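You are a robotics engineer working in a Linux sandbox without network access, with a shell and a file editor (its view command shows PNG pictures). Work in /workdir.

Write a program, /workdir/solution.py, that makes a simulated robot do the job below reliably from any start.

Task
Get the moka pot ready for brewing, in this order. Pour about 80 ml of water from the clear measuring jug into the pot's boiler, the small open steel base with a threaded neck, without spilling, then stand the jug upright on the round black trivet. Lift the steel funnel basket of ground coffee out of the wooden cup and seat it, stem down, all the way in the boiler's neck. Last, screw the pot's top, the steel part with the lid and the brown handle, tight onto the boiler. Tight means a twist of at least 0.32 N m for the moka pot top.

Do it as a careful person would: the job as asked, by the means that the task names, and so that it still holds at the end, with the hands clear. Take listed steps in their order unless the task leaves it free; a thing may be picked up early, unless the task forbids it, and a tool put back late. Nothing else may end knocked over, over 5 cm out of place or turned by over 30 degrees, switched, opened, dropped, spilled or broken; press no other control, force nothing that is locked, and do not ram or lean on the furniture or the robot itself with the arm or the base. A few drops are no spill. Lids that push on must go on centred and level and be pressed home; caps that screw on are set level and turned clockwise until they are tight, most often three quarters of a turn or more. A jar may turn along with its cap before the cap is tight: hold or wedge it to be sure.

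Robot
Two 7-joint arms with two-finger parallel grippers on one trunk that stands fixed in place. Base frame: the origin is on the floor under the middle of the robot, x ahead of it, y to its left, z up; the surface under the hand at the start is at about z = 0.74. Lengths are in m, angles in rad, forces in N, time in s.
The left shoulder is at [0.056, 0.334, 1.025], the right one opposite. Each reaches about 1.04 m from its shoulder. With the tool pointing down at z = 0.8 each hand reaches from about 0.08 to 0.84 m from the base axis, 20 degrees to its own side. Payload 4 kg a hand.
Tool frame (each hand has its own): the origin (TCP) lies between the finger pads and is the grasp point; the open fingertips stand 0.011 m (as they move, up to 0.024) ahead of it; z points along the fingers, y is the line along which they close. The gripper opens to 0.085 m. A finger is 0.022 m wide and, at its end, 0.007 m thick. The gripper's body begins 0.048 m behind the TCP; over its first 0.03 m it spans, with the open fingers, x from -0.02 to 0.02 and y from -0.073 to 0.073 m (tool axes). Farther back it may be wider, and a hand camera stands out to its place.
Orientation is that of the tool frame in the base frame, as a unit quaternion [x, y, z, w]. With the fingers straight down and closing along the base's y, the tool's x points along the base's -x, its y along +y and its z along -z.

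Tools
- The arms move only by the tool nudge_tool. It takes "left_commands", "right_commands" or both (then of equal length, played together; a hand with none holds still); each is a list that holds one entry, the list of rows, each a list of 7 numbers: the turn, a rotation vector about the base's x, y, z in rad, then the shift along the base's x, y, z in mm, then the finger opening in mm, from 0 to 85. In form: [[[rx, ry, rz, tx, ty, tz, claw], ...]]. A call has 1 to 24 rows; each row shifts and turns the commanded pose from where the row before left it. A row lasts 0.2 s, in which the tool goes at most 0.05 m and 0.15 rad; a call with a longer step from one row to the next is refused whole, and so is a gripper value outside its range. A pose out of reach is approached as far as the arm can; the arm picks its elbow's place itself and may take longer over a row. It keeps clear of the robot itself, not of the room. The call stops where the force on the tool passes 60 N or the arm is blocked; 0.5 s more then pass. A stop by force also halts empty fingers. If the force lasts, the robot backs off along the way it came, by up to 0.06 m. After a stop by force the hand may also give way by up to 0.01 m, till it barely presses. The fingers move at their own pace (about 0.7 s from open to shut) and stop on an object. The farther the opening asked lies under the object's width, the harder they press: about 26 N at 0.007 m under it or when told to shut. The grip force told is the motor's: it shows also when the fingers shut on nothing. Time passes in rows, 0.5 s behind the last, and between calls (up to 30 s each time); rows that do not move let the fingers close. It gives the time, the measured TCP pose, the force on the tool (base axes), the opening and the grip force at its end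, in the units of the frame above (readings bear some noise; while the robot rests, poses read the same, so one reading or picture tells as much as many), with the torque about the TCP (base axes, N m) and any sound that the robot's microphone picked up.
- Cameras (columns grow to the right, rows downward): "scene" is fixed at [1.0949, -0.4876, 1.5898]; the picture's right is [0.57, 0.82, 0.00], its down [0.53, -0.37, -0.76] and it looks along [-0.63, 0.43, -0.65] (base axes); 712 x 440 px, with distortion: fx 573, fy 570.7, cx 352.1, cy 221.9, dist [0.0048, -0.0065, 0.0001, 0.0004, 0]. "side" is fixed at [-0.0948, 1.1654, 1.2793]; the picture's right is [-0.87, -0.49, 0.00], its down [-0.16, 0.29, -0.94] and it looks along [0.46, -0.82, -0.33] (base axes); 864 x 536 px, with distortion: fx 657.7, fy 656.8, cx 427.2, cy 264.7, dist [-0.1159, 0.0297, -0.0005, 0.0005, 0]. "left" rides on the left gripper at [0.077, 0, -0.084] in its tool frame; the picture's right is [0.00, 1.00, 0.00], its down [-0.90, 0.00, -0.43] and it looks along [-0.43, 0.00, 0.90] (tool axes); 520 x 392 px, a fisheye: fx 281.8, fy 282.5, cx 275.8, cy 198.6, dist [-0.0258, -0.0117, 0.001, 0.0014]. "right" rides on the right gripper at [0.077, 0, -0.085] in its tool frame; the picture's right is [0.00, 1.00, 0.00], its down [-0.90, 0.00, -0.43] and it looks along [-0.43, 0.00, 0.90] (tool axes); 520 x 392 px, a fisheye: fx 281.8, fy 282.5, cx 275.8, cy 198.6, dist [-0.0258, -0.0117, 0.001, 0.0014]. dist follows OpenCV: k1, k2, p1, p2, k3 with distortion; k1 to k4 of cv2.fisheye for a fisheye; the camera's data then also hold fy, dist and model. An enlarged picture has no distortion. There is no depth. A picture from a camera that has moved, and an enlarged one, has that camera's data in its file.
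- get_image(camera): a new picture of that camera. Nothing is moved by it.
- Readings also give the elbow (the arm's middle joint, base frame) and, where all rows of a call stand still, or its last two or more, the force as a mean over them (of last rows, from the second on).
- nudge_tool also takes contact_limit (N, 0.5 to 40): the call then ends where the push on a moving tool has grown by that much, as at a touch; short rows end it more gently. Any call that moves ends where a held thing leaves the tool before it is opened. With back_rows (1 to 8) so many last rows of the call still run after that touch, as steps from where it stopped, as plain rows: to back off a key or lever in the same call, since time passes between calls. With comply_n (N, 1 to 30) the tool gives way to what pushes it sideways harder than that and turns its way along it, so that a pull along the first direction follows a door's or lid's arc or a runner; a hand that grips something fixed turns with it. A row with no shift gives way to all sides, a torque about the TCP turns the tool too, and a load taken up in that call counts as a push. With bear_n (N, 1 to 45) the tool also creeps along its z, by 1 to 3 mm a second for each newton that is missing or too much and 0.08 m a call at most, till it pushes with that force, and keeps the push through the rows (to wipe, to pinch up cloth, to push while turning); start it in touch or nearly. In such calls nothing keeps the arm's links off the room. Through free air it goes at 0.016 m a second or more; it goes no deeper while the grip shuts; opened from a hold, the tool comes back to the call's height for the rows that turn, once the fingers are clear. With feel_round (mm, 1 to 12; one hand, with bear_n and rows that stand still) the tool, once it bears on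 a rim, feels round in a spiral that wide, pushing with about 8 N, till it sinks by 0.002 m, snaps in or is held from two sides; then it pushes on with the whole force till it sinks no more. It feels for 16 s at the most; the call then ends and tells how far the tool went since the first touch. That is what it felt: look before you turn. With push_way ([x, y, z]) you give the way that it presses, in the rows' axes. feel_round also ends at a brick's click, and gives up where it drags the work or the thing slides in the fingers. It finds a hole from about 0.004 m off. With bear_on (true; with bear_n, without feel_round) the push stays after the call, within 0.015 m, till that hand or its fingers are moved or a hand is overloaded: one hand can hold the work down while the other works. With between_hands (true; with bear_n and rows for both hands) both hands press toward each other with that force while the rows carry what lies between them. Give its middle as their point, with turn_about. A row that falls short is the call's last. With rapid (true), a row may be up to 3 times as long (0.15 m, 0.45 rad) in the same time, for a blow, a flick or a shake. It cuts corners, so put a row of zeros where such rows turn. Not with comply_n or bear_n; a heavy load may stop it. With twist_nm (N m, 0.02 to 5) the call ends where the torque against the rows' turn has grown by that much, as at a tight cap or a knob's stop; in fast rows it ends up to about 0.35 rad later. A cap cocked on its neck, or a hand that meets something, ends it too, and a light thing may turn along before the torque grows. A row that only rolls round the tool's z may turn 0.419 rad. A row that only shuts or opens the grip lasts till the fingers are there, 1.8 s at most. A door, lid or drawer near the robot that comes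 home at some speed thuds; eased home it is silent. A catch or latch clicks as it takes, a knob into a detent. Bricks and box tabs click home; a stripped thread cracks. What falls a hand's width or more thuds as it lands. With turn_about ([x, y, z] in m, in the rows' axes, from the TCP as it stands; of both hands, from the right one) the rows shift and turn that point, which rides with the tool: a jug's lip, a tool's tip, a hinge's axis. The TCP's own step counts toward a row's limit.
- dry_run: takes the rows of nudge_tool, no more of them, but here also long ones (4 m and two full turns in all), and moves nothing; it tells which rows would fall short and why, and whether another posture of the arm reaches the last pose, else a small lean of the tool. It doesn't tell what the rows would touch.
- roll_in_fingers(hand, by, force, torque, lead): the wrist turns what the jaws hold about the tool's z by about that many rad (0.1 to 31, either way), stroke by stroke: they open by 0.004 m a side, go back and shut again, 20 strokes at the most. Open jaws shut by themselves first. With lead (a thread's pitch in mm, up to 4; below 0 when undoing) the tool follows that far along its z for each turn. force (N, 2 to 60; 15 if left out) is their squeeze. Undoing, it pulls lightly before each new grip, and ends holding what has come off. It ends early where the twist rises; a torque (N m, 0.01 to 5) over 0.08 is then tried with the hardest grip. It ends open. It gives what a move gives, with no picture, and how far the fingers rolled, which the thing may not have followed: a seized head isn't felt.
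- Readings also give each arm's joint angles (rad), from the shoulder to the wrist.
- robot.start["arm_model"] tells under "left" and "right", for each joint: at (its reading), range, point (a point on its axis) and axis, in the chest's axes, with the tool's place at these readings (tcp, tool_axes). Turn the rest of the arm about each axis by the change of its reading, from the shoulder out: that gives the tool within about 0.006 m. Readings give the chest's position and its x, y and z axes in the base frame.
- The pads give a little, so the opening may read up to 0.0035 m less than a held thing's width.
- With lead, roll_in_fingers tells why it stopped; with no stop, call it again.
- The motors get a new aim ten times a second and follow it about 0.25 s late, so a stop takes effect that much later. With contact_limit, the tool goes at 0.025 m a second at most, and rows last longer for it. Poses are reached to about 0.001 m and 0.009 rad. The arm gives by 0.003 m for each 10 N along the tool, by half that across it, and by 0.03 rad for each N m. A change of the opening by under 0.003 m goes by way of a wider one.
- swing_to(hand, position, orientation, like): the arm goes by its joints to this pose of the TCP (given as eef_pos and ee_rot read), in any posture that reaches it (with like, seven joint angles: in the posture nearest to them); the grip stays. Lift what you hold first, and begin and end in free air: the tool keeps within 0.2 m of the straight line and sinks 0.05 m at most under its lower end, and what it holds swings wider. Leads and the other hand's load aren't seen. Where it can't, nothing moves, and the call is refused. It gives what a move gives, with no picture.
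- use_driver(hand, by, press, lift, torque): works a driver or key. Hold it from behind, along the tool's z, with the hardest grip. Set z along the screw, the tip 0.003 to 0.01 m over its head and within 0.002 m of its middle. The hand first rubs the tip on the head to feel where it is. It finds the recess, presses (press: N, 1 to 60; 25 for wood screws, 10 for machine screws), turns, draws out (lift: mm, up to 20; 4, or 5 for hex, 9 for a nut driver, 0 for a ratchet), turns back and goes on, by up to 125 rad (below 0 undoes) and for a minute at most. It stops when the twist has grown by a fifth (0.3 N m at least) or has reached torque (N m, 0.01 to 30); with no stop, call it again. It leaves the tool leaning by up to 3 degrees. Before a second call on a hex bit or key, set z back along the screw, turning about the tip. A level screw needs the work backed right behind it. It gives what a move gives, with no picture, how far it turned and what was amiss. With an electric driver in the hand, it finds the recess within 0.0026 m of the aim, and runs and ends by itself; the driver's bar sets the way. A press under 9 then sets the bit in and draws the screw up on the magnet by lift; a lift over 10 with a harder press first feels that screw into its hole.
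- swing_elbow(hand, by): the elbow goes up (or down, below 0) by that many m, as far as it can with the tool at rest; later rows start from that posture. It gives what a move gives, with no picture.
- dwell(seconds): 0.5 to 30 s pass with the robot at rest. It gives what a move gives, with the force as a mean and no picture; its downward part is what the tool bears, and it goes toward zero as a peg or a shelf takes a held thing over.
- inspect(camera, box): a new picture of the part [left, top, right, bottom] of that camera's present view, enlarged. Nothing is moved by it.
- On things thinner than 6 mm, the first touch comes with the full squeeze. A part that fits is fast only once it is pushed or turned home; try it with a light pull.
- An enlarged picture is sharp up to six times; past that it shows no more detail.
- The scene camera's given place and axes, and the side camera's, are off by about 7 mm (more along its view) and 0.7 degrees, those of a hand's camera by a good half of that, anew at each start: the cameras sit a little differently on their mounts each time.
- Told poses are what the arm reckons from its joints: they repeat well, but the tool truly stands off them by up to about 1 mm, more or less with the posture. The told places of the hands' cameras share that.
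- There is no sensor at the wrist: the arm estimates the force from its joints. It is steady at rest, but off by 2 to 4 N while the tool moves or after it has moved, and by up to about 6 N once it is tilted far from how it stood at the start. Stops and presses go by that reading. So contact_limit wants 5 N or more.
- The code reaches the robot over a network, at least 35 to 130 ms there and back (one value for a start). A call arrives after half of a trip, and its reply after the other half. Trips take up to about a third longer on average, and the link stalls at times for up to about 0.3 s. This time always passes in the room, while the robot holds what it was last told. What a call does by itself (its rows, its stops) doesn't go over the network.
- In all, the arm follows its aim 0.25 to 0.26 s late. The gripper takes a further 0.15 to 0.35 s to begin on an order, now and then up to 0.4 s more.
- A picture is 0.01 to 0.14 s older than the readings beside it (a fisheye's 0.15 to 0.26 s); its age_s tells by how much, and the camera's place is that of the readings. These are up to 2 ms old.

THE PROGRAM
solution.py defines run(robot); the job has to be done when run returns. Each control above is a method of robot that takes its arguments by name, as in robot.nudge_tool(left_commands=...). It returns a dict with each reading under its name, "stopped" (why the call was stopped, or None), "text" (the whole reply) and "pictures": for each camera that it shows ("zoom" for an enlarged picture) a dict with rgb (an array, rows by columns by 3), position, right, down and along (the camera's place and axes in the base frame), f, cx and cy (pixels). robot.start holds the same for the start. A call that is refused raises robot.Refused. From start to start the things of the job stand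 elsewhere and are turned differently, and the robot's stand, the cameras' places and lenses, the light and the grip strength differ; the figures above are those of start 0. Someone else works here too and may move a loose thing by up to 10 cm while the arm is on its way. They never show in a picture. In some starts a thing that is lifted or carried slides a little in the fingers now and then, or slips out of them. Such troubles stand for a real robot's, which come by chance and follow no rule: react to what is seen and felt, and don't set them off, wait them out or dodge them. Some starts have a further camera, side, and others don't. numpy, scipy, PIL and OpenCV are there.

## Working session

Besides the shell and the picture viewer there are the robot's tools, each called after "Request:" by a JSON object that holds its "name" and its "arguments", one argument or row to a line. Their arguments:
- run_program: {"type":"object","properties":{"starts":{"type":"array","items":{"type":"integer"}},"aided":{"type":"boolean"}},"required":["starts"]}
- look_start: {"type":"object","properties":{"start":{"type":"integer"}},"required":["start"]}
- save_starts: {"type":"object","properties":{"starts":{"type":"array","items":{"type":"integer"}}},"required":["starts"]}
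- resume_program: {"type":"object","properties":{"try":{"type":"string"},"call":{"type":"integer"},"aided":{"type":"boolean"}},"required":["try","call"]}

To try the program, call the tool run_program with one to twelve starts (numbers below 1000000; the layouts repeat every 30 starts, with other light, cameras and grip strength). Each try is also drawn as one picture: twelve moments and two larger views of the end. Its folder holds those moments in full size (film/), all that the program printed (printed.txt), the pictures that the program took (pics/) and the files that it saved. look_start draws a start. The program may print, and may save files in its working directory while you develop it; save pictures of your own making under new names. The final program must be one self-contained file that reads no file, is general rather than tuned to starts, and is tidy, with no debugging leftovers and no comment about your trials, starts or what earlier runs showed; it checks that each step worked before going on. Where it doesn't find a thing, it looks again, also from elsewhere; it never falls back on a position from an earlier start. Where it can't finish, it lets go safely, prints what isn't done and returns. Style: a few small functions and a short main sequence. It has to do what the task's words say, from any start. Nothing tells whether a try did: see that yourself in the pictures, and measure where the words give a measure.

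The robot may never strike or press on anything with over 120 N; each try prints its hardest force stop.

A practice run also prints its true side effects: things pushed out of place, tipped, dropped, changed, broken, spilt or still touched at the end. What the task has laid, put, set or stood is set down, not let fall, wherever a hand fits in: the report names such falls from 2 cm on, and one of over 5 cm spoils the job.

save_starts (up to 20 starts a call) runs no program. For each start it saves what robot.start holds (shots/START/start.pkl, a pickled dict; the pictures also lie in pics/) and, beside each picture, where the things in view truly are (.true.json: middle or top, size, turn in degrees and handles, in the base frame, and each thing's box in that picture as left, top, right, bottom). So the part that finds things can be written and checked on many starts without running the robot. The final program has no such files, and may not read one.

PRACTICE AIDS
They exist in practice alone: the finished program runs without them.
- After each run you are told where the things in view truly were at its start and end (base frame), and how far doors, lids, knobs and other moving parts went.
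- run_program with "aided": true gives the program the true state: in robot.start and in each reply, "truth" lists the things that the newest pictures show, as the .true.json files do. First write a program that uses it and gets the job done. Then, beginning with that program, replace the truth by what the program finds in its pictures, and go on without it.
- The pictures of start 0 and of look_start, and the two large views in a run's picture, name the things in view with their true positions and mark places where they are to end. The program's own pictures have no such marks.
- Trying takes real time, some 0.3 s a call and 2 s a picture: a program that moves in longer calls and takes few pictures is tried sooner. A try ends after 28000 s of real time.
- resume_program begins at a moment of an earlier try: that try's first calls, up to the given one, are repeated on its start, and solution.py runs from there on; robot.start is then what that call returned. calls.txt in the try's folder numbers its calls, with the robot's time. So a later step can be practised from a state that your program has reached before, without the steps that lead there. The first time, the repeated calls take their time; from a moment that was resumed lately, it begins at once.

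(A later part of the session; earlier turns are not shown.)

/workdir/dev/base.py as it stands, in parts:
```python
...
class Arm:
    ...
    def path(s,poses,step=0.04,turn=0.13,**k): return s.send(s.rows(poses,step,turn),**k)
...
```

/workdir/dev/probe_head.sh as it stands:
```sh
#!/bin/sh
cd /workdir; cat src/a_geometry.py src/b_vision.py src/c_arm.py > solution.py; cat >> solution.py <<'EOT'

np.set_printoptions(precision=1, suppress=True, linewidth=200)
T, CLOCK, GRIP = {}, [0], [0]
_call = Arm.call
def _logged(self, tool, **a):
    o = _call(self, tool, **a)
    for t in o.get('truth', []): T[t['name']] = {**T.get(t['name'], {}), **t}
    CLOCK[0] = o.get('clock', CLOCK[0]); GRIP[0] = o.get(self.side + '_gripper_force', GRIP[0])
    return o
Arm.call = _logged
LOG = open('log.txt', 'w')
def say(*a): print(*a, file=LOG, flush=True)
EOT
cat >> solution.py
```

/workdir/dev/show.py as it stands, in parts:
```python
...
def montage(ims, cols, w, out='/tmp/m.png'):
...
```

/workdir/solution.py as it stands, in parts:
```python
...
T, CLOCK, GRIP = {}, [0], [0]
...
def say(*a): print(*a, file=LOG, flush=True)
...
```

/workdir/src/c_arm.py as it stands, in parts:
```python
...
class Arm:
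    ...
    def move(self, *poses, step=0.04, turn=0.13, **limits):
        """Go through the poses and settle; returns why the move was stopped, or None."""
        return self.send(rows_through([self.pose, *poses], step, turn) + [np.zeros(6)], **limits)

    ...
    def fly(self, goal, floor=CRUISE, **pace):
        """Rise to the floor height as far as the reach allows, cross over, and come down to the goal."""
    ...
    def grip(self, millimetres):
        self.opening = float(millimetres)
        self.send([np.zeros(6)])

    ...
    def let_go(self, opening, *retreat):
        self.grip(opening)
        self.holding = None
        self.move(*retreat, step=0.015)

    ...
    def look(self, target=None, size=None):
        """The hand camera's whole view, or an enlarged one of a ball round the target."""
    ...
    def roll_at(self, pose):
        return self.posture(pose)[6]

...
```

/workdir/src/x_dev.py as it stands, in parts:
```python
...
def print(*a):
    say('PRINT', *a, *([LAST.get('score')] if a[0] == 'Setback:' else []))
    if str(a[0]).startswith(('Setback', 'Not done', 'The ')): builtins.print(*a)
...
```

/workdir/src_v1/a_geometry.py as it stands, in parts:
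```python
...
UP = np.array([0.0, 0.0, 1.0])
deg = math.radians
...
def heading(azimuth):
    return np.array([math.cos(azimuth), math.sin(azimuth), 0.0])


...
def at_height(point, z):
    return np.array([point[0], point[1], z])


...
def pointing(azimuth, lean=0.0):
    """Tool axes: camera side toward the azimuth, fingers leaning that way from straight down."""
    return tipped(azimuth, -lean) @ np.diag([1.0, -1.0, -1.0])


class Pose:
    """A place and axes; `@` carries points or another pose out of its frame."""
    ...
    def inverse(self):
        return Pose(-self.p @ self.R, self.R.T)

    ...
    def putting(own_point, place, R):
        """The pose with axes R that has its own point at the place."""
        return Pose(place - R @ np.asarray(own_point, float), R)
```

Request:
{"name": "run_program", "arguments": {
  "starts": [32,40,47,63,65,67],
  "aided": true
}}

```text
start 32: the program ran to its end; ended at 53 s after 21 calls; force stops 0; side effects: moka basket is still touched; picture: runs/031_start32/film.png
truly, at the start (base frame, m): measuring jug middle [0.444, -0.148, 0.812], turned -172.0 degrees; moka boiler middle [0.535, 0.122, 0.771], turned -100.0 degrees; trivet top [0.393, 0.114, 0.754], turned -93.0 degrees; coffee funnel basket middle [0.842, 0.104, 0.8], turned -33.0 degrees; moka boiler neck top [0.536, 0.125, 0.746], turned 26.0 degrees; moka pot lid middle [0.63, -0.15, 0.836], turned to -0.0 degrees (shut 0.0, open 112.0); moka pot top middle [0.63, -0.131, 0.787], turned -90.0 degrees; trivet middle [0.393, 0.114, 0.747], turned -93.0 degrees
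truly, at the end (base frame, m): measuring jug middle [0.444, -0.148, 0.812], turned -172.0 degrees; moka boiler middle [0.535, 0.122, 0.771], turned -100.0 degrees; trivet top [0.393, 0.114, 0.754], turned -93.0 degrees; coffee funnel basket middle [0.8, 0.064, 0.921], turned -34.0 degrees; moka boiler neck top [0.536, 0.125, 0.746], turned 26.0 degrees; jar lid middle [0.831, 0.208, 0.863], turned 8.0 degrees; wooden grounds cup middle [0.837, 0.102, 0.778], turned -70.0 degrees; coffee bean jar middle [0.831, 0.208, 0.805], turned 8.0 degrees; striped tea towel middle [0.884, 0.079, 0.741], its own corners [[0.593, 0.147, 0.741], [0.74, -0.181, 0.741], [1.184, 0.022, 0.741], [0.9, 0.202, 0.741]], 92% lying open; coffee mill head middle [0.964, 0.233, 0.784], turned 130.0 degrees; moka pot lid middle [0.63, -0.15, 0.836], turned to -0.0 degrees (shut 0.0, open 112.0); moka pot top middle [0.63, -0.131, 0.787], turned -90.0 degrees; mill crank middle [1.055, 0.216, 0.76], turned to -0.0 degrees (shut 0.0, open 360.0); trivet middle [0.393, 0.114, 0.747], turned -93.0 degrees; lid middle [1.13, -0.16, 0.873], turned -102.0 degrees; tall tumbler middle [0.81, -0.31, 0.798], turned -90.0 degrees
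truly, parts that move: moka pot lid turns from 0 (shut) to 112 (open) degrees: -0 at the start, -0 to -0 on the way, -0 at the end; mill crank turns from 0 (shut) to 360 (open) degrees: -0 at the start, -0 to -0 on the way, -0 at the end

start 40: the program ran to its end; ended at 50 s after 21 calls; force stops 0; side effects: moka basket is still touched; picture: runs/031_start40/film.png
truly, at the start (base frame, m): measuring jug middle [0.355, -0.396, 0.812], turned 47.0 degrees; moka boiler middle [0.269, -0.08, 0.771], turned 167.0 degrees; trivet top [0.486, 0.391, 0.754], turned 107.0 degrees; coffee funnel basket middle [0.742, 0.054, 0.8], turned -33.0 degrees; moka boiler neck top [0.272, -0.081, 0.746], turned -66.0 degrees; moka pot lid middle [0.53, -0.2, 0.836], turned to -0.0 degrees (shut 0.0, open 112.0); moka pot top middle [0.53, -0.181, 0.787], turned -90.0 degrees; steel measuring spoon middle [0.537, -0.382, 0.743], turned 75.0 degrees
truly, at the end (base frame, m): measuring jug middle [0.355, -0.396, 0.812], turned 47.0 degrees; moka boiler middle [0.269, -0.08, 0.771], turned 167.0 degrees; trivet top [0.486, 0.391, 0.754], turned 107.0 degrees; coffee funnel basket middle [0.798, 0.067, 0.921], turned -33.0 degrees; moka boiler neck top [0.272, -0.081, 0.746], turned -66.0 degrees; jar lid middle [0.731, 0.158, 0.863], turned 8.0 degrees; wooden grounds cup middle [0.737, 0.051, 0.778], turned -70.0 degrees; coffee bean jar middle [0.731, 0.158, 0.805], turned 8.0 degrees; coffee mill head middle [0.864, 0.183, 0.784], turned 130.0 degrees; striped tea towel middle [0.784, 0.029, 0.741], its own corners [[0.493, 0.097, 0.741], [0.64, -0.231, 0.741], [1.084, -0.028, 0.741], [0.8, 0.152, 0.741]], 92% lying open; mill crank middle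 [0.955, 0.166, 0.76], turned to -0.0 degrees (shut 0.0, open 360.0); lid middle [1.03, -0.21, 0.873], turned -102.0 degrees; chocolate syrup bottle middle [1.03, -0.21, 0.809], turned -102.0 degrees; moka pot lid middle [0.53, -0.2, 0.836], turned to -0.0 degrees (shut 0.0, open 112.0); moka pot top middle [0.53, -0.181, 0.787], turned -90.0 degrees; lid middle [1.02, -0.32, 0.913], turned -102.0 degrees
truly, parts that move: moka pot lid turns from 0 (shut) to 112 (open) degrees: -0 at the start, -0 to -0 on the way, -0 at the end; mill crank turns from 0 (shut) to 360 (open) degrees: -0 at the start, -0 to -0 on the way, -0 at the end

start 47: the program ran to its end; ended at 21 s after 7 calls; force stops 0; side effects: something was spilt; picture: runs/031_start47/film.png
truly, at the start (base frame, m): measuring jug middle [0.396, -0.262, 0.812], turned -7.0 degrees; moka boiler middle [0.435, -0.11, 0.771], turned -105.0 degrees; trivet top [0.436, 0.477, 0.754], turned 32.0 degrees; coffee funnel basket middle [0.792, 0.054, 0.8], turned -33.0 degrees; moka boiler neck top [0.436, -0.107, 0.746], turned 21.0 degrees; moka pot lid middle [0.58, -0.2, 0.836], turned to -0.0 degrees (shut 0.0, open 112.0); moka pot top middle [0.58, -0.181, 0.787], turned -90.0 degrees; jar lid middle [0.781, 0.158, 0.863], turned 8.0 degrees; steel measuring spoon middle [0.587, -0.383, 0.743], turned 75.0 degrees; coffee bean jar middle [0.781, 0.158, 0.805], turned 8.0 degrees; wooden grounds cup middle [0.787, 0.051, 0.778], turned -70.0 degrees
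truly, at the end (base frame, m): measuring jug middle [0.396, -0.262, 0.812], turned -7.0 degrees; moka boiler middle [0.435, -0.11, 0.771], turned -105.0 degrees; trivet top [0.436, 0.477, 0.754], turned 32.0 degrees; coffee funnel basket middle [0.792, 0.056, 0.793], turned -32.0 degrees; moka boiler neck top [0.436, -0.107, 0.746], turned 21.0 degrees; wooden grounds cup middle [0.787, 0.051, 0.778], turned -70.0 degrees; jar lid middle [0.781, 0.158, 0.863], turned 8.0 degrees; striped tea towel middle [0.834, 0.029, 0.741], its own corners [[0.543, 0.096, 0.741], [0.69, -0.231, 0.741], [1.134, -0.029, 0.741], [0.85, 0.152, 0.741]], 92% lying open; coffee bean jar middle [0.781, 0.158, 0.805], turned 8.0 degrees; coffee mill head middle [0.914, 0.183, 0.784], turned 130.0 degrees; mill crank middle [1.005, 0.166, 0.76], turned to -0.0 degrees (shut 0.0, open 360.0); moka pot lid middle [0.58, -0.2, 0.836], turned to -0.0 degrees (shut 0.0, open 112.0); moka pot top middle [0.58, -0.181, 0.787], turned -90.0 degrees; lid middle [1.08, -0.21, 0.873], turned -102.0 degrees; chocolate syrup bottle middle [1.08, -0.21, 0.809], turned -102.0 degrees; tall tumbler middle [0.76, -0.36, 0.798], turned -90.0 degrees
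truly, parts that move: moka pot lid turns from 0 (shut) to 112 (open) degrees: -0 at the start, -0 to -0 on the way, -0 at the end; mill crank turns from 0 (shut) to 360 (open) degrees: -0 at the start, -0 to -0 on the way, -0 at the end

start 63: the program ran to its end; ended at 51 s after 21 calls; force stops 0; side effects: moka basket is still touched; picture: runs/031_start63/film.png
truly, at the start (base frame, m): measuring jug middle [0.355, -0.287, 0.812], turned -89.0 degrees; moka boiler middle [0.393, 0.152, 0.771], turned -171.0 degrees; trivet top [0.296, 0.363, 0.754], turned -95.0 degrees; coffee funnel basket middle [0.742, 0.154, 0.8], turned -33.0 degrees; moka boiler neck top [0.396, 0.152, 0.746], turned -45.0 degrees; moka pot lid middle [0.53, -0.1, 0.836], turned to -0.0 degrees (shut 0.0, open 112.0); moka pot top middle [0.53, -0.081, 0.787], turned -90.0 degrees; steel measuring spoon middle [0.537, -0.282, 0.743], turned 75.0 degrees; tall tumbler middle [0.71, -0.26, 0.798], turned -90.0 degrees; trivet middle [0.296, 0.363, 0.747], turned -95.0 degrees; jar lid middle [0.731, 0.258, 0.863], turned 8.0 degrees
truly, at the end (base frame, m): measuring jug middle [0.355, -0.287, 0.812], turned -89.0 degrees; moka boiler middle [0.393, 0.152, 0.771], turned -171.0 degrees; trivet top [0.296, 0.363, 0.754], turned -95.0 degrees; coffee funnel basket middle [0.795, 0.064, 0.925], turned -36.0 degrees; moka boiler neck top [0.396, 0.152, 0.746], turned -45.0 degrees; wooden grounds cup middle [0.742, 0.152, 0.778], turned -69.0 degrees; striped tea towel middle [0.784, 0.129, 0.741], its own corners [[0.493, 0.197, 0.741], [0.64, -0.131, 0.741], [1.084, 0.072, 0.741], [0.8, 0.252, 0.741]], 92% lying open; jar lid middle [0.731, 0.258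, 0.863], turned 8.0 degrees; coffee bean jar middle [0.73, 0.258, 0.805], turned 8.0 degrees; coffee mill head middle [0.864, 0.283, 0.784], turned 130.0 degrees; lid middle [1.03, -0.11, 0.873], turned -102.0 degrees; mill crank middle [0.955, 0.266, 0.76], turned to -0.0 degrees (shut 0.0, open 360.0); chocolate syrup bottle middle [1.03, -0.11, 0.809], turned -102.0 degrees; moka pot lid middle [0.53, -0.1, 0.836], turned to -0.0 degrees (shut 0.0, open 112.0); moka pot top middle [0.53, -0.081, 0.787], turned -90.0 degrees; lid middle [1.02, -0.22, 0.913], turned -102.0 degrees
truly, parts that move: moka pot lid turns from 0 (shut) to 112 (open) degrees: -0 at the start, -0 to -0 on the way, -0 at the end; mill crank turns from 0 (shut) to 360 (open) degrees: -0 at the start, -0 to -0 on the way, -0 at the end

start 65: the program ran to its end; ended at 50 s after 21 calls; force stops 0; side effects: moka basket is still touched; picture: runs/031_start65/film.png
truly, at the start (base frame, m): measuring jug middle [0.32, -0.549, 0.812], turned 177.0 degrees; moka boiler middle [0.428, 0.003, 0.771], turned -12.0 degrees; trivet top [0.362, 0.47, 0.754], turned -165.0 degrees; coffee funnel basket middle [0.742, 0.054, 0.8], turned -33.0 degrees; moka boiler neck top [0.425, 0.004, 0.746], turned 114.0 degrees; jar lid middle [0.731, 0.158, 0.863], turned 8.0 degrees; moka pot lid middle [0.53, -0.2, 0.836], turned to -0.0 degrees (shut 0.0, open 112.0); coffee bean jar middle [0.731, 0.158, 0.805], turned 8.0 degrees; moka pot top middle [0.53, -0.181, 0.787], turned -90.0 degrees; wooden grounds cup middle [0.737, 0.051, 0.778], turned -70.0 degrees; trivet middle [0.362, 0.47, 0.747], turned -165.0 degrees; steel measuring spoon middle [0.537, -0.382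, 0.743], turned 75.0 degrees; coffee mill head middle [0.864, 0.183, 0.784], turned 130.0 degrees; striped tea towel middle [0.784, 0.029, 0.741], its own corners [[0.493, 0.097, 0.741], [0.64, -0.231, 0.741], [1.084, -0.028, 0.741], [0.8, 0.152, 0.741]], 92% lying open
truly, at the end (base frame, m): measuring jug middle [0.32, -0.549, 0.812], turned 177.0 degrees; moka boiler middle [0.428, 0.003, 0.771], turned -12.0 degrees; trivet top [0.362, 0.47, 0.754], turned -165.0 degrees; coffee funnel basket middle [0.801, 0.065, 0.921], turned -33.0 degrees; moka boiler neck top [0.425, 0.004, 0.746], turned 114.0 degrees; jar lid middle [0.731, 0.158, 0.863], turned 8.0 degrees; wooden grounds cup middle [0.737, 0.051, 0.779], turned -70.0 degrees; coffee bean jar middle [0.731, 0.158, 0.805], turned 8.0 degrees; coffee mill head middle [0.864, 0.183, 0.784], turned 130.0 degrees; striped tea towel middle [0.784, 0.029, 0.741], its own corners [[0.493, 0.097, 0.741], [0.64, -0.231, 0.741], [1.084, -0.028, 0.741], [0.8, 0.152, 0.741]], 92% lying open; mill crank middle [0.955, 0.166, 0.76], turned to -0.0 degrees (shut 0.0, open 360.0); lid middle [1.03, -0.21, 0.873], turned -102.0 degrees; chocolate syrup bottle middle [1.03, -0.21, 0.809], turned -102.0 degrees; moka pot lid middle [0.53, -0.2, 0.836], turned to -0.0 degrees (shut 0.0, open 112.0); moka pot top middle [0.53, -0.181, 0.787], turned -90.0 degrees; trivet middle [0.362, 0.47, 0.747], turned -165.0 degrees
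truly, parts that move: moka pot lid turns from 0 (shut) to 112 (open) degrees: -0 at the start, -0 to -0 on the way, -0 at the end; mill crank turns from 0 (shut) to 360 (open) degrees: -0 at the start, -0 to -0 on the way, -0 at the end

start 67: the program ran to its end; ended at 52 s after 21 calls; force stops 0; side effects: spilled 3 ml or g; something was spilt; picture: runs/031_start67/film.png
truly, at the start (base frame, m): measuring jug middle [0.375, -0.312, 0.812], turned -68.0 degrees; moka boiler middle [0.316, -0.03, 0.771], turned 18.0 degrees; trivet top [0.506, 0.445, 0.754], turned 86.0 degrees; coffee funnel basket middle [0.792, 0.054, 0.8], turned -33.0 degrees; moka boiler neck top [0.313, -0.031, 0.746], turned 145.0 degrees; moka pot lid middle [0.58, -0.2, 0.836], turned to -0.0 degrees (shut 0.0, open 112.0); moka pot top middle [0.58, -0.181, 0.787], turned -90.0 degrees; steel measuring spoon middle [0.587, -0.383, 0.743], turned 75.0 degrees; tall tumbler middle [0.76, -0.36, 0.798], turned -90.0 degrees; jar lid middle [0.781, 0.158, 0.863], turned 8.0 degrees; trivet middle [0.506, 0.445, 0.747], turned 86.0 degrees; espresso cup middle [0.73, -0.47, 0.768], turned -120.0 degrees; teaspoon middle [0.645, -0.49, 0.747], turned -80.0 degrees
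truly, at the end (base frame, m): measuring jug middle [0.375, -0.312, 0.812], turned -68.0 degrees; moka boiler middle [0.316, -0.03, 0.771], turned 18.0 degrees; trivet top [0.506, 0.445, 0.754], turned 86.0 degrees; coffee funnel basket middle [0.792, 0.058, 0.792], turned -21.0 degrees; moka boiler neck top [0.313, -0.031, 0.746], turned 145.0 degrees; jar lid middle [0.781, 0.158, 0.863], turned 8.0 degrees; wooden grounds cup middle [0.788, 0.052, 0.778], turned -70.0 degrees; coffee bean jar middle [0.781, 0.158, 0.805], turned 8.0 degrees; striped tea towel middle [0.834, 0.029, 0.741], its own corners [[0.543, 0.096, 0.741], [0.69, -0.231, 0.741], [1.134, -0.029, 0.741], [0.85, 0.152, 0.741]], 92% lying open; coffee mill head middle [0.914, 0.183, 0.784], turned 130.0 degrees; mill crank middle [1.005, 0.166, 0.76], turned to -0.0 degrees (shut 0.0, open 360.0); moka pot lid middle [0.58, -0.2, 0.836], turned to -0.0 degrees (shut 0.0, open 112.0); moka pot top middle [0.58, -0.181, 0.787], turned -90.0 degrees; lid middle [1.08, -0.21, 0.873], turned -102.0 degrees; trivet middle [0.506, 0.445, 0.747], turned 86.0 degrees; chocolate syrup bottle middle [1.08, -0.21, 0.809], turned -102.0 degrees
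truly, parts that move: moka pot lid turns from 0 (shut) to 112 (open) degrees: -0 at the start, -0 to -0 on the way, -0 at the end; mill crank turns from 0 (shut) to 360 (open) degrees: -0 at the start, -0 to -0 on the way, -0 at the end
```

```bash
cd /workdir; for d in runs/031*; do echo "$d $(head -1 $d/log.txt | cut -c1-150)"; sed 's/.*rel \[\(.*\)\] tilt \([0-9]*\).*/\1 \2/' $d/log.txt | awk '{printf "%.0f,%.0f,%.0f/%s ", $1, $2, $3, $4} END {print ""}'; grep left $d/log.txt; done
```

```text
runs/031_start32 grip t 20.6 z 0.021 rel [ -0.7   4.  -38.9] tilt 12 w 0.0544 F 30.7 
-1,4,-39/12 -1,4,-39/13 -0,3,-38/13 0,3,-39/13 -0,4,-39/12 0,4,-39/13 0,3,-39/12 0,3,-39/12 -1,4,-38/13 0,3,-38/13 0,4,-39/12 0,3,-39/12 -0,4,-38/12 0,4,-38/12 0,4,-38/12 -0,3,-39/12 
runs/031_start40 grip t 18.8 z 0.02 rel [  1.4   5.1 -37.8] tilt 12 w 0.054 F 43.6 
1,5,-38/12 2,5,-38/12 1,5,-38/12 1,5,-37/12 1,5,-37/12 0,5,-38/12 1,5,-37/12 0,6,-38/12 1,5,-37/12 1,5,-38/12 0,5,-38/12 1,5,-37/12 1,7,-39/12 -0,7,-39/12 -2,7,-39/16 -2,7,-40/16 
runs/031_start47 grip t 19.2 z 0.02 rel [  1.1   5.  -38.3] tilt 12 w 0.0545 F 21.7 
1,5,-38/12 1,7,-75/54 
leg t 21.4 z 0.05 rel [  0.8   7.4 -75. ] tilt 54 w 0.0 F 17.3 stopped in row 3 (right hand): the held thing left the tool;
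runs/031_start63 grip t 19.9 z 0.019 rel [ -1.9   3.9 -35.9] tilt 17 w 0.0538 F 29.6 
-2,4,-36/17 -3,4,-35/21 -3,4,-35/21 -4,4,-35/21 -3,4,-35/21 -4,3,-35/21 -3,4,-35/21 -3,4,-35/21 -6,4,-34/26 -6,4,-34/26 -5,4,-35/26 -6,5,-34/26 -6,4,-34/26 -6,4,-34/26 -6,4,-34/26 -5,4,-34/26 
runs/031_start65 grip t 19.1 z 0.02 rel [  1.4   5.4 -38.3] tilt 12 w 0.0541 F 37.5 
1,5,-38/12 0,5,-38/12 0,6,-38/12 0,6,-38/12 1,6,-38/12 1,5,-38/12 1,5,-38/12 1,5,-38/12 1,6,-38/12 1,5,-38/12 1,6,-38/12 1,5,-38/12 0,5,-38/12 1,6,-38/12 0,5,-39/12 1,5,-38/12 
runs/031_start67 grip t 19.6 z 0.021 rel [  0.2   4.5 -37.6] tilt 12 w 0.0538 F 35.7 
0,4,-38/12 1,4,-38/12 0,4,-38/12 1,4,-38/12 1,5,-38/12 1,4,-38/12 1,5,-41/10 1,6,-44/8 0,5,-44/8 1,5,-43/8 0,5,-44/8 1,6,-44/8 1,6,-46/6 2,6,-47/6 2,6,-47/6 -2,-7,-173/54 
leg t 51.6 z 0.147 rel [  -1.9   -7.4 -172.6] tilt 54 w 0.0207 F 1.9 stopped in row 7 (right hand): the held thing left the tool;
```

```bash
cd /workdir; ls runs/031_start47/pics runs/031_start47/film; cat runs/031_start47/calls.txt; python - <<'E'
import cv2, glob, sys
sys.path.insert(0,'dev')
from show import montage
ims=[]
for s in (47,32,63,67):
    for f in sorted(glob.glob(f'runs/031_start{s}/pics/*zoom*.png'))[-1:]:
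        ims.append((cv2.imread(f)[...,::-1], f[5:]))
for f in sorted(glob.glob('runs/031_start47/pics/*right*.png'))[-3:]+sorted(glob.glob('runs/031_start67/pics/*right*.png'))[-1:]:
    ims.append((cv2.imread(f)[...,::-1], f[5:]))
print(len(ims)); montage(ims,4,390)
E
```

```text
runs/031_start47/film:
00_0s.png
01_0s.png
02_13s.png
03_13s.png
04_13s.png
05_13s.png
06_19s.png
07_19s.png
08_19s.png
09_19s.png
10_21s.png
11_21s.png

runs/031_start47/pics:
000_left.json
000_left.png
000_right.json
000_right.png
000_scene.json
000_scene.png
000_side.json
000_side.png
008_zoom.json
008_zoom.png
1 12.9 s swing_to
2 14.3 s nudge_tool
3 15.6 s nudge_tool
4 17.6 s nudge_tool
5 19.2 s nudge_tool
6 19.3 s inspect
7 21.4 s nudge_tool
6
```

View /tmp/m.png

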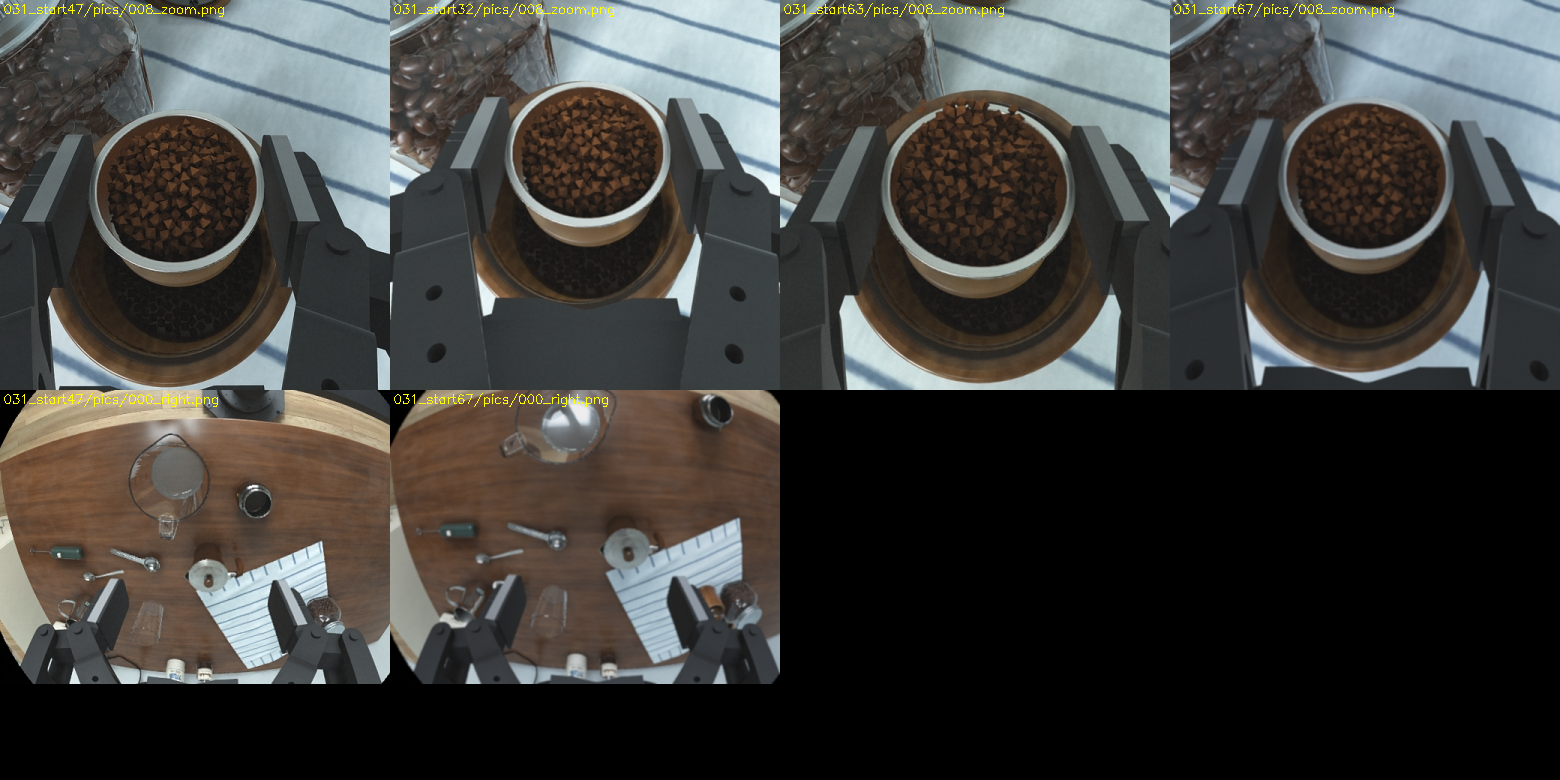

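```bash
cd /workdir; dev/probe_head.sh <<'EOF'
def run(robot):
    arm = Arm(robot, "right")
    for t in robot.start["truth"]: T[t['name']] = t
    def axis():
        t = T['moka pot top']; return np.array(t['centre']) + 0.019 * heading(deg(t['yaw']))
    def note(what, s):
        say(what, 't', round(CLOCK[0], 1), 'z', round(arm.pose.p[2], 3), 'rel', (axis() - arm.pose.p) * 1000, 'tilt', T['moka pot top']['tilt'], 'w', arm.width, 'F', GRIP[0], (s or '')[:60])
    arm.wrist_flipped = True
    for k in range(7):
        g = Pose.putting([0.008, 0, 0.004], at_height(axis(), 0.785), pointing(deg(75), deg(72)))
        back = g + -0.06 * heading(deg(75))
        if k == 0:
            arm.fly(back + UP * 0.08, floor=1.02); arm.move(back, step=0.02); arm.look()
        s = arm.move(g, step=0.012); arm.grip(0); arm.holding = 'top'
        note('grip', s)
        if k == 0: arm.look(); robot.get_image(camera='scene')
        home = arm.pose
        for p in (home + UP * 0.14, home + [0.03, 0.06, 0.14], home + UP * 0.02):
            s = arm.move(p, step=0.025); note('leg', s)
            if s: break
        if not s: arm.move(home + UP * 0.001, step=0.005)
        arm.let_go(85, back)
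        if T['moka pot top']['tilt'] > 5: return
EOF
```

```text
(no output)
```

Request:
{"name": "run_program", "arguments": {
  "starts": [32,47,67],
  "aided": true
}}

```text
start 32: the program ran to its end; ended at 108 s after 62 calls; force stops 0; side effects: none; picture: runs/032_start32/film.png
truly, at the start (base frame, m): measuring jug middle [0.444, -0.148, 0.812], turned -172.0 degrees; moka boiler middle [0.535, 0.122, 0.771], turned -100.0 degrees; trivet top [0.393, 0.114, 0.754], turned -93.0 degrees; coffee funnel basket middle [0.842, 0.104, 0.8], turned -33.0 degrees; moka boiler neck top [0.536, 0.125, 0.746], turned 26.0 degrees; moka pot lid middle [0.63, -0.15, 0.836], turned to -0.0 degrees (shut 0.0, open 112.0); moka pot top middle [0.63, -0.131, 0.787], turned -90.0 degrees; trivet middle [0.393, 0.114, 0.747], turned -93.0 degrees
truly, at the end (base frame, m): measuring jug middle [0.444, -0.148, 0.812], turned -172.0 degrees; moka boiler middle [0.535, 0.122, 0.771], turned -100.0 degrees; trivet top [0.393, 0.114, 0.754], turned -93.0 degrees; coffee funnel basket middle [0.842, 0.104, 0.8], turned -33.0 degrees; moka boiler neck top [0.536, 0.125, 0.746], turned 26.0 degrees; moka pot top middle [0.63, -0.14, 0.787], turned -93.0 degrees; moka pot lid middle [0.629, -0.159, 0.836], turned to -0.0 degrees (shut 0.0, open 112.0); steel measuring spoon middle [0.637, -0.332, 0.743], turned 75.0 degrees; tall tumbler middle [0.81, -0.31, 0.798], turned -90.0 degrees; espresso cup middle [0.78, -0.42, 0.768], turned -120.0 degrees; teaspoon middle [0.695, -0.44, 0.747], turned -80.0 degrees; battery milk frother middle [0.625, -0.549, 0.753], turned -90.0 degrees; frother switch middle [0.625, -0.56, 0.769], slid to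 0.0 (shut 0.0, open 0.008); steel milk jug middle [0.81, -0.55, 0.795], turned -130.0 degrees; trivet middle [0.393, 0.114, 0.747], turned -93.0 degrees; wooden grounds cup middle [0.837, 0.101, 0.778], turned -70.0 degrees
truly, parts that move: moka pot lid turns from 0 (shut) to 112 (open) degrees: -0 at the start, -0 to -0 on the way, -0 at the end; frother switch slides from 0 (shut) to 8 (open) mm: 0 at the start, 0 to 0 on the way, 0 at the end

start 47: the program ran to its end; ended at 43 s after 22 calls; force stops 0; side effects: none; picture: runs/032_start47/film.png
truly, at the start (base frame, m): measuring jug middle [0.396, -0.262, 0.812], turned -7.0 degrees; moka boiler middle [0.435, -0.11, 0.771], turned -105.0 degrees; trivet top [0.436, 0.477, 0.754], turned 32.0 degrees; coffee funnel basket middle [0.792, 0.054, 0.8], turned -33.0 degrees; moka boiler neck top [0.436, -0.107, 0.746], turned 21.0 degrees; moka pot lid middle [0.58, -0.2, 0.836], turned to -0.0 degrees (shut 0.0, open 112.0); moka pot top middle [0.58, -0.181, 0.787], turned -90.0 degrees; jar lid middle [0.781, 0.158, 0.863], turned 8.0 degrees; steel measuring spoon middle [0.587, -0.383, 0.743], turned 75.0 degrees; coffee bean jar middle [0.781, 0.158, 0.805], turned 8.0 degrees; wooden grounds cup middle [0.787, 0.051, 0.778], turned -70.0 degrees
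truly, at the end (base frame, m): measuring jug middle [0.396, -0.262, 0.812], turned -7.0 degrees; moka boiler middle [0.435, -0.11, 0.771], turned -105.0 degrees; trivet top [0.436, 0.477, 0.754], turned 32.0 degrees; coffee funnel basket middle [0.792, 0.054, 0.8], turned -33.0 degrees; moka boiler neck top [0.436, -0.107, 0.746], turned 21.0 degrees; moka pot top middle [0.582, -0.183, 0.788], turned -92.0 degrees; steel measuring spoon middle [0.587, -0.383, 0.743], turned 75.0 degrees; moka pot lid middle [0.588, -0.176, 0.84], turned to -0.0 degrees (shut 0.0, open 112.0); tall tumbler middle [0.76, -0.36, 0.798], turned -90.0 degrees; espresso cup middle [0.73, -0.47, 0.768], turned -120.0 degrees; teaspoon middle [0.645, -0.49, 0.747], turned -80.0 degrees; battery milk frother middle [0.575, -0.599, 0.753], turned -90.0 degrees; frother switch middle [0.575, -0.61, 0.769], slid to 0.0 (shut 0.0, open 0.008); jar lid middle [0.781, 0.158, 0.863], turned 8.0 degrees; steel milk jug middle [0.76, -0.6, 0.795], turned -130.0 degrees; wooden grounds cup middle [0.787, 0.051, 0.778], turned -70.0 degrees
truly, parts that move: moka pot lid turns from 0 (shut) to 112 (open) degrees: -0 at the start, -0 to -0 on the way, -0 at the end; frother switch slides from 0 (shut) to 8 (open) mm: 0 at the start, 0 to 0 on the way, 0 at the end

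start 67: the program ran to its end; ended at 112 s after 62 calls; force stops 0; side effects: none; picture: runs/032_start67/film.png
truly, at the start (base frame, m): measuring jug middle [0.375, -0.312, 0.812], turned -68.0 degrees; moka boiler middle [0.316, -0.03, 0.771], turned 18.0 degrees; trivet top [0.506, 0.445, 0.754], turned 86.0 degrees; coffee funnel basket middle [0.792, 0.054, 0.8], turned -33.0 degrees; moka boiler neck top [0.313, -0.031, 0.746], turned 145.0 degrees; moka pot lid middle [0.58, -0.2, 0.836], turned to -0.0 degrees (shut 0.0, open 112.0); moka pot top middle [0.58, -0.181, 0.787], turned -90.0 degrees; steel measuring spoon middle [0.587, -0.383, 0.743], turned 75.0 degrees; tall tumbler middle [0.76, -0.36, 0.798], turned -90.0 degrees; jar lid middle [0.781, 0.158, 0.863], turned 8.0 degrees; trivet middle [0.506, 0.445, 0.747], turned 86.0 degrees; espresso cup middle [0.73, -0.47, 0.768], turned -120.0 degrees; teaspoon middle [0.645, -0.49, 0.747], turned -80.0 degrees
truly, at the end (base frame, m): measuring jug middle [0.375, -0.312, 0.812], turned -68.0 degrees; moka boiler middle [0.316, -0.03, 0.771], turned 18.0 degrees; trivet top [0.506, 0.445, 0.754], turned 86.0 degrees; coffee funnel basket middle [0.792, 0.054, 0.8], turned -33.0 degrees; moka boiler neck top [0.313, -0.031, 0.746], turned 145.0 degrees; moka pot top middle [0.581, -0.194, 0.787], turned -93.0 degrees; moka pot lid middle [0.58, -0.213, 0.836], turned to -0.0 degrees (shut 0.0, open 112.0); steel measuring spoon middle [0.587, -0.383, 0.743], turned 75.0 degrees; tall tumbler middle [0.76, -0.36, 0.798], turned -90.0 degrees; teaspoon middle [0.645, -0.49, 0.747], turned -80.0 degrees; espresso cup middle [0.73, -0.47, 0.768], turned -120.0 degrees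; battery milk frother middle [0.575, -0.599, 0.753], turned -90.0 degrees; frother switch middle [0.575, -0.61, 0.769], slid to 0.0 (shut 0.0, open 0.008); steel milk jug middle [0.76, -0.6, 0.795], turned -130.0 degrees; wooden grounds cup middle [0.787, 0.051, 0.778], turned -70.0 degrees; striped tea towel middle [0.834, 0.029, 0.741], its own corners [[0.543, 0.096, 0.741], [0.69, -0.231, 0.741], [1.134, -0.029, 0.741], [0.85, 0.152, 0.741]], 92% lying open
truly, parts that move: moka pot lid turns from 0 (shut) to 112 (open) degrees: -0 at the start, -0 to -0 on the way, -0 at the end; frother switch slides from 0 (shut) to 8 (open) mm: 0 at the start, 0 to 0 on the way, 0 at the end
```

```bash
cd /workdir; for d in runs/032*; do echo "$d $(head -1 $d/log.txt | cut -c1-150)"; sed 's/^\([a-z]\).*rel \[\(.*\)\] tilt \([0-9]*\).*/\2 \3 \1/' $d/log.txt | awk '{if ($5=="g") print ""; printf "%.0f,%.0f,%.0f/%s ", $1, $2, $3, $4} END {print ""}'; grep stopped $d/log.txt; done
```

```text
runs/032_start32 grip t 18.2 z 0.779 rel [1.5 6.3 8.3] tilt 0 w 0.0703 F 31.1 

2,6,8/0 1,7,8/0 1,6,8/1 1,6,9/0 
1,6,8/0 1,7,8/0 1,6,8/0 1,7,8/0 
1,6,8/0 1,6,8/0 1,6,9/0 1,6,9/0 
2,7,9/0 1,7,9/0 2,6,9/0 1,6,9/0 
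2,6,8/0 2,7,9/2 1,7,9/2 1,7,9/2 
1,6,8/0 1,5,8/0 1,5,8/0 1,6,8/0 
1,6,8/0 1,6,8/0 1,5,10/3 1,6,10/2 
runs/032_start47 grip t 18.0 z 0.778 rel [1.4 6.1 8.6] tilt 0 w 0.0701 F 21.2 

1,6,9/0 1,6,8/0 2,6,8/0 1,7,9/0 
1,6,9/0 1,-4,-16/55 1,-4,-16/54 2,5,-12/30 
runs/032_start67 grip t 18.6 z 0.779 rel [1.6 6.6 8. ] tilt 0 w 0.0706 F 35.9 

2,7,8/0 2,6,8/0 2,7,9/0 2,7,9/0 
2,6,8/0 1,6,8/0 2,6,8/0 2,6,8/0 
1,7,8/0 2,7,8/0 2,7,8/0 2,7,8/0 
2,6,9/0 1,7,9/0 2,6,9/0 1,6,9/0 
1,6,8/0 2,6,8/0 1,5,8/0 1,6,10/4 
2,7,9/0 1,6,8/0 1,6,8/0 2,6,9/0 
2,6,9/0 2,6,9/0 2,7,9/0 2,6,10/2 
```

```bash
cd /workdir; cat runs/032_start47/log.txt | cut -c1-120; ls runs/032_start47/film; python - <<'E'
import cv2, glob, sys
sys.path.insert(0,'dev')
from show import montage
ims=[]
for f in sorted(glob.glob('runs/032_start47/pics/*right*.png'))[1:]+sorted(glob.glob('runs/032_start47/film/*.png'))[7:11]:
    ims.append((cv2.imread(f)[...,::-1], f[5:]))
print(len(ims)); montage(ims,3,520)
E
```

```text
grip t 18.0 z 0.778 rel [1.4 6.1 8.6] tilt 0 w 0.0701 F 21.2 
leg t 20.1 z 0.919 rel [1.4 5.9 7.9] tilt 0 w 0.0701 F 22.0 
leg t 21.4 z 0.918 rel [1.8 6.1 8. ] tilt 0 w 0.0701 F 21.6 
leg t 23.4 z 0.798 rel [1.1 6.6 9.1] tilt 0 w 0.0701 F 21.7 
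grip t 31.4 z 0.778 rel [1.  5.8 9. ] tilt 0 w 0.0701 F 21.7 
leg t 33.3 z 0.918 rel [  1.3  -4.1 -16.1] tilt 55 w 0.0727 F 21.7 
leg t 34.7 z 0.918 rel [  1.4  -4.3 -15.5] tilt 54 w 0.0727 F 21.8 
leg t 36.6 z 0.8 rel [  1.9   4.6 -11.6] tilt 30 w 0.0725 F 20.4 
00_0s.png
01_11s.png
02_11s.png
03_16s.png
04_18s.png
05_23s.png
06_23s.png
07_30s.png
08_37s.png
09_43s.png
10_43s.png
11_43s.png
6
```

View /tmp/m.png

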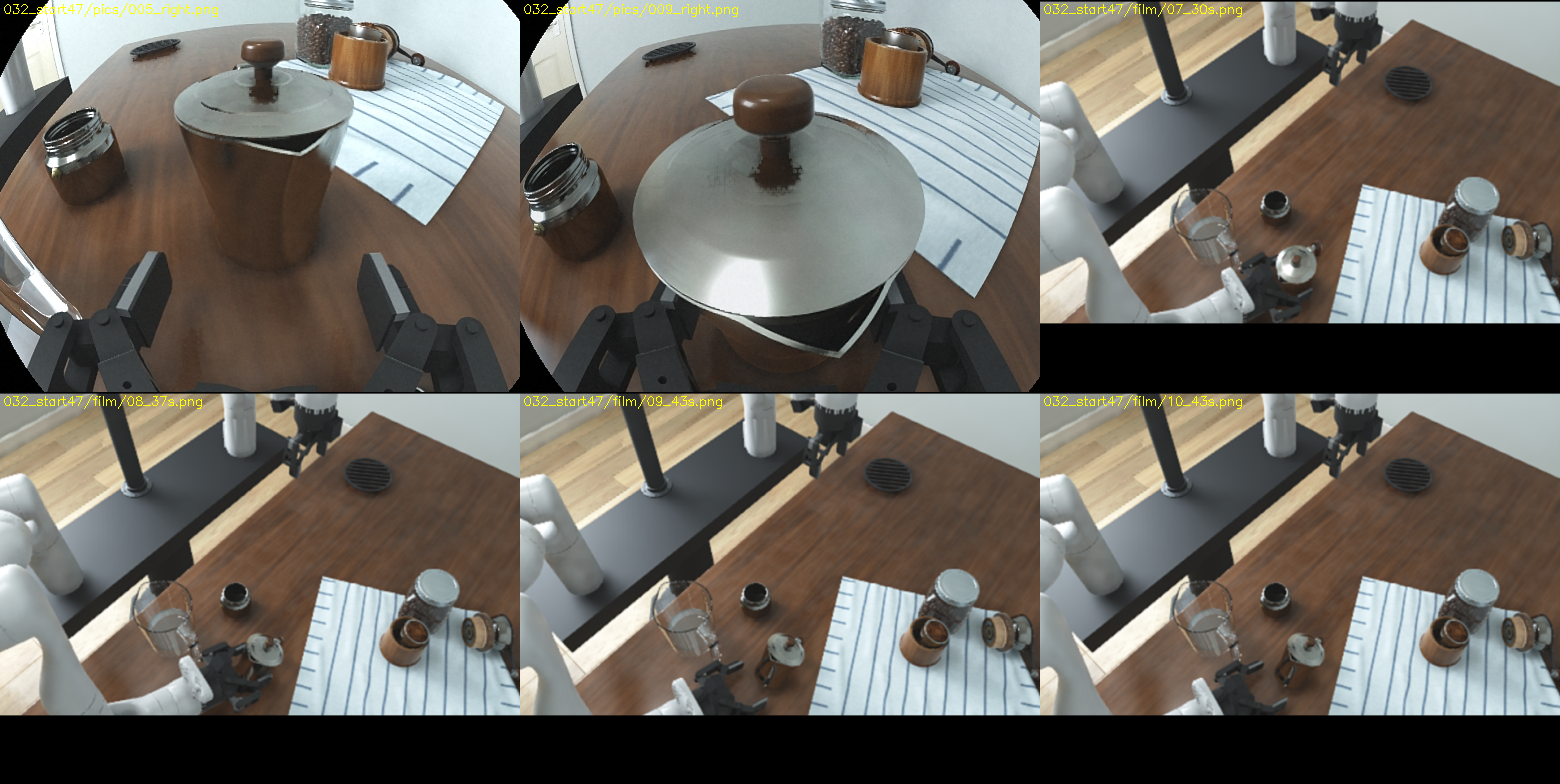

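```bash
cd /workdir; dev/probe_head.sh <<'EOF'
def run(robot):
    arm = Arm(robot, "right")
    for t in robot.start["truth"]: T[t['name']] = t
    def lid(): return np.array(T['moka pot lid']['centre']) - UP * 0.004
    def note(what, s): say(what, 't', round(CLOCK[0], 1), 'z', round(arm.pose.p[2] - 0.818, 3), 'rel', (arm.pose.inverse() @ lid()) * 1000, 'tilt', T['moka pot top']['tilt'], 'w', arm.width, 'F', GRIP[0], (s or '')[:60])
    for k in range(4):
        g = Pose(lid() - 0.014 * UP, pointing(deg(T['moka pot top']['yaw'] + 180)))
        if abs(arm.roll_at(g)) > 2: g = Pose(g.p, pointing(deg(T['moka pot top']['yaw'])))
        if k == 0: arm.fly(g + UP * 0.05, floor=0.98)
        arm.move(g, step=0.01); arm.grip(0); arm.holding = 'top'
        note('grip', None); home = arm.pose
        for p in (home + UP * 0.02, home + [0, 0.1, 0.02], home + [0, 0.1, 0.08], home + [0, 0, 0.08], home + UP * 0.01):
            s = arm.move(p, step=0.015); note('leg', s)
            if s: break
        arm.move(home + UP * 0.002, step=0.004, contact_limit=10)
        arm.let_go(85, arm.pose + UP * 0.05)
        if T['moka pot top']['tilt'] > 5: return
EOF
```

```text
(no output)
```

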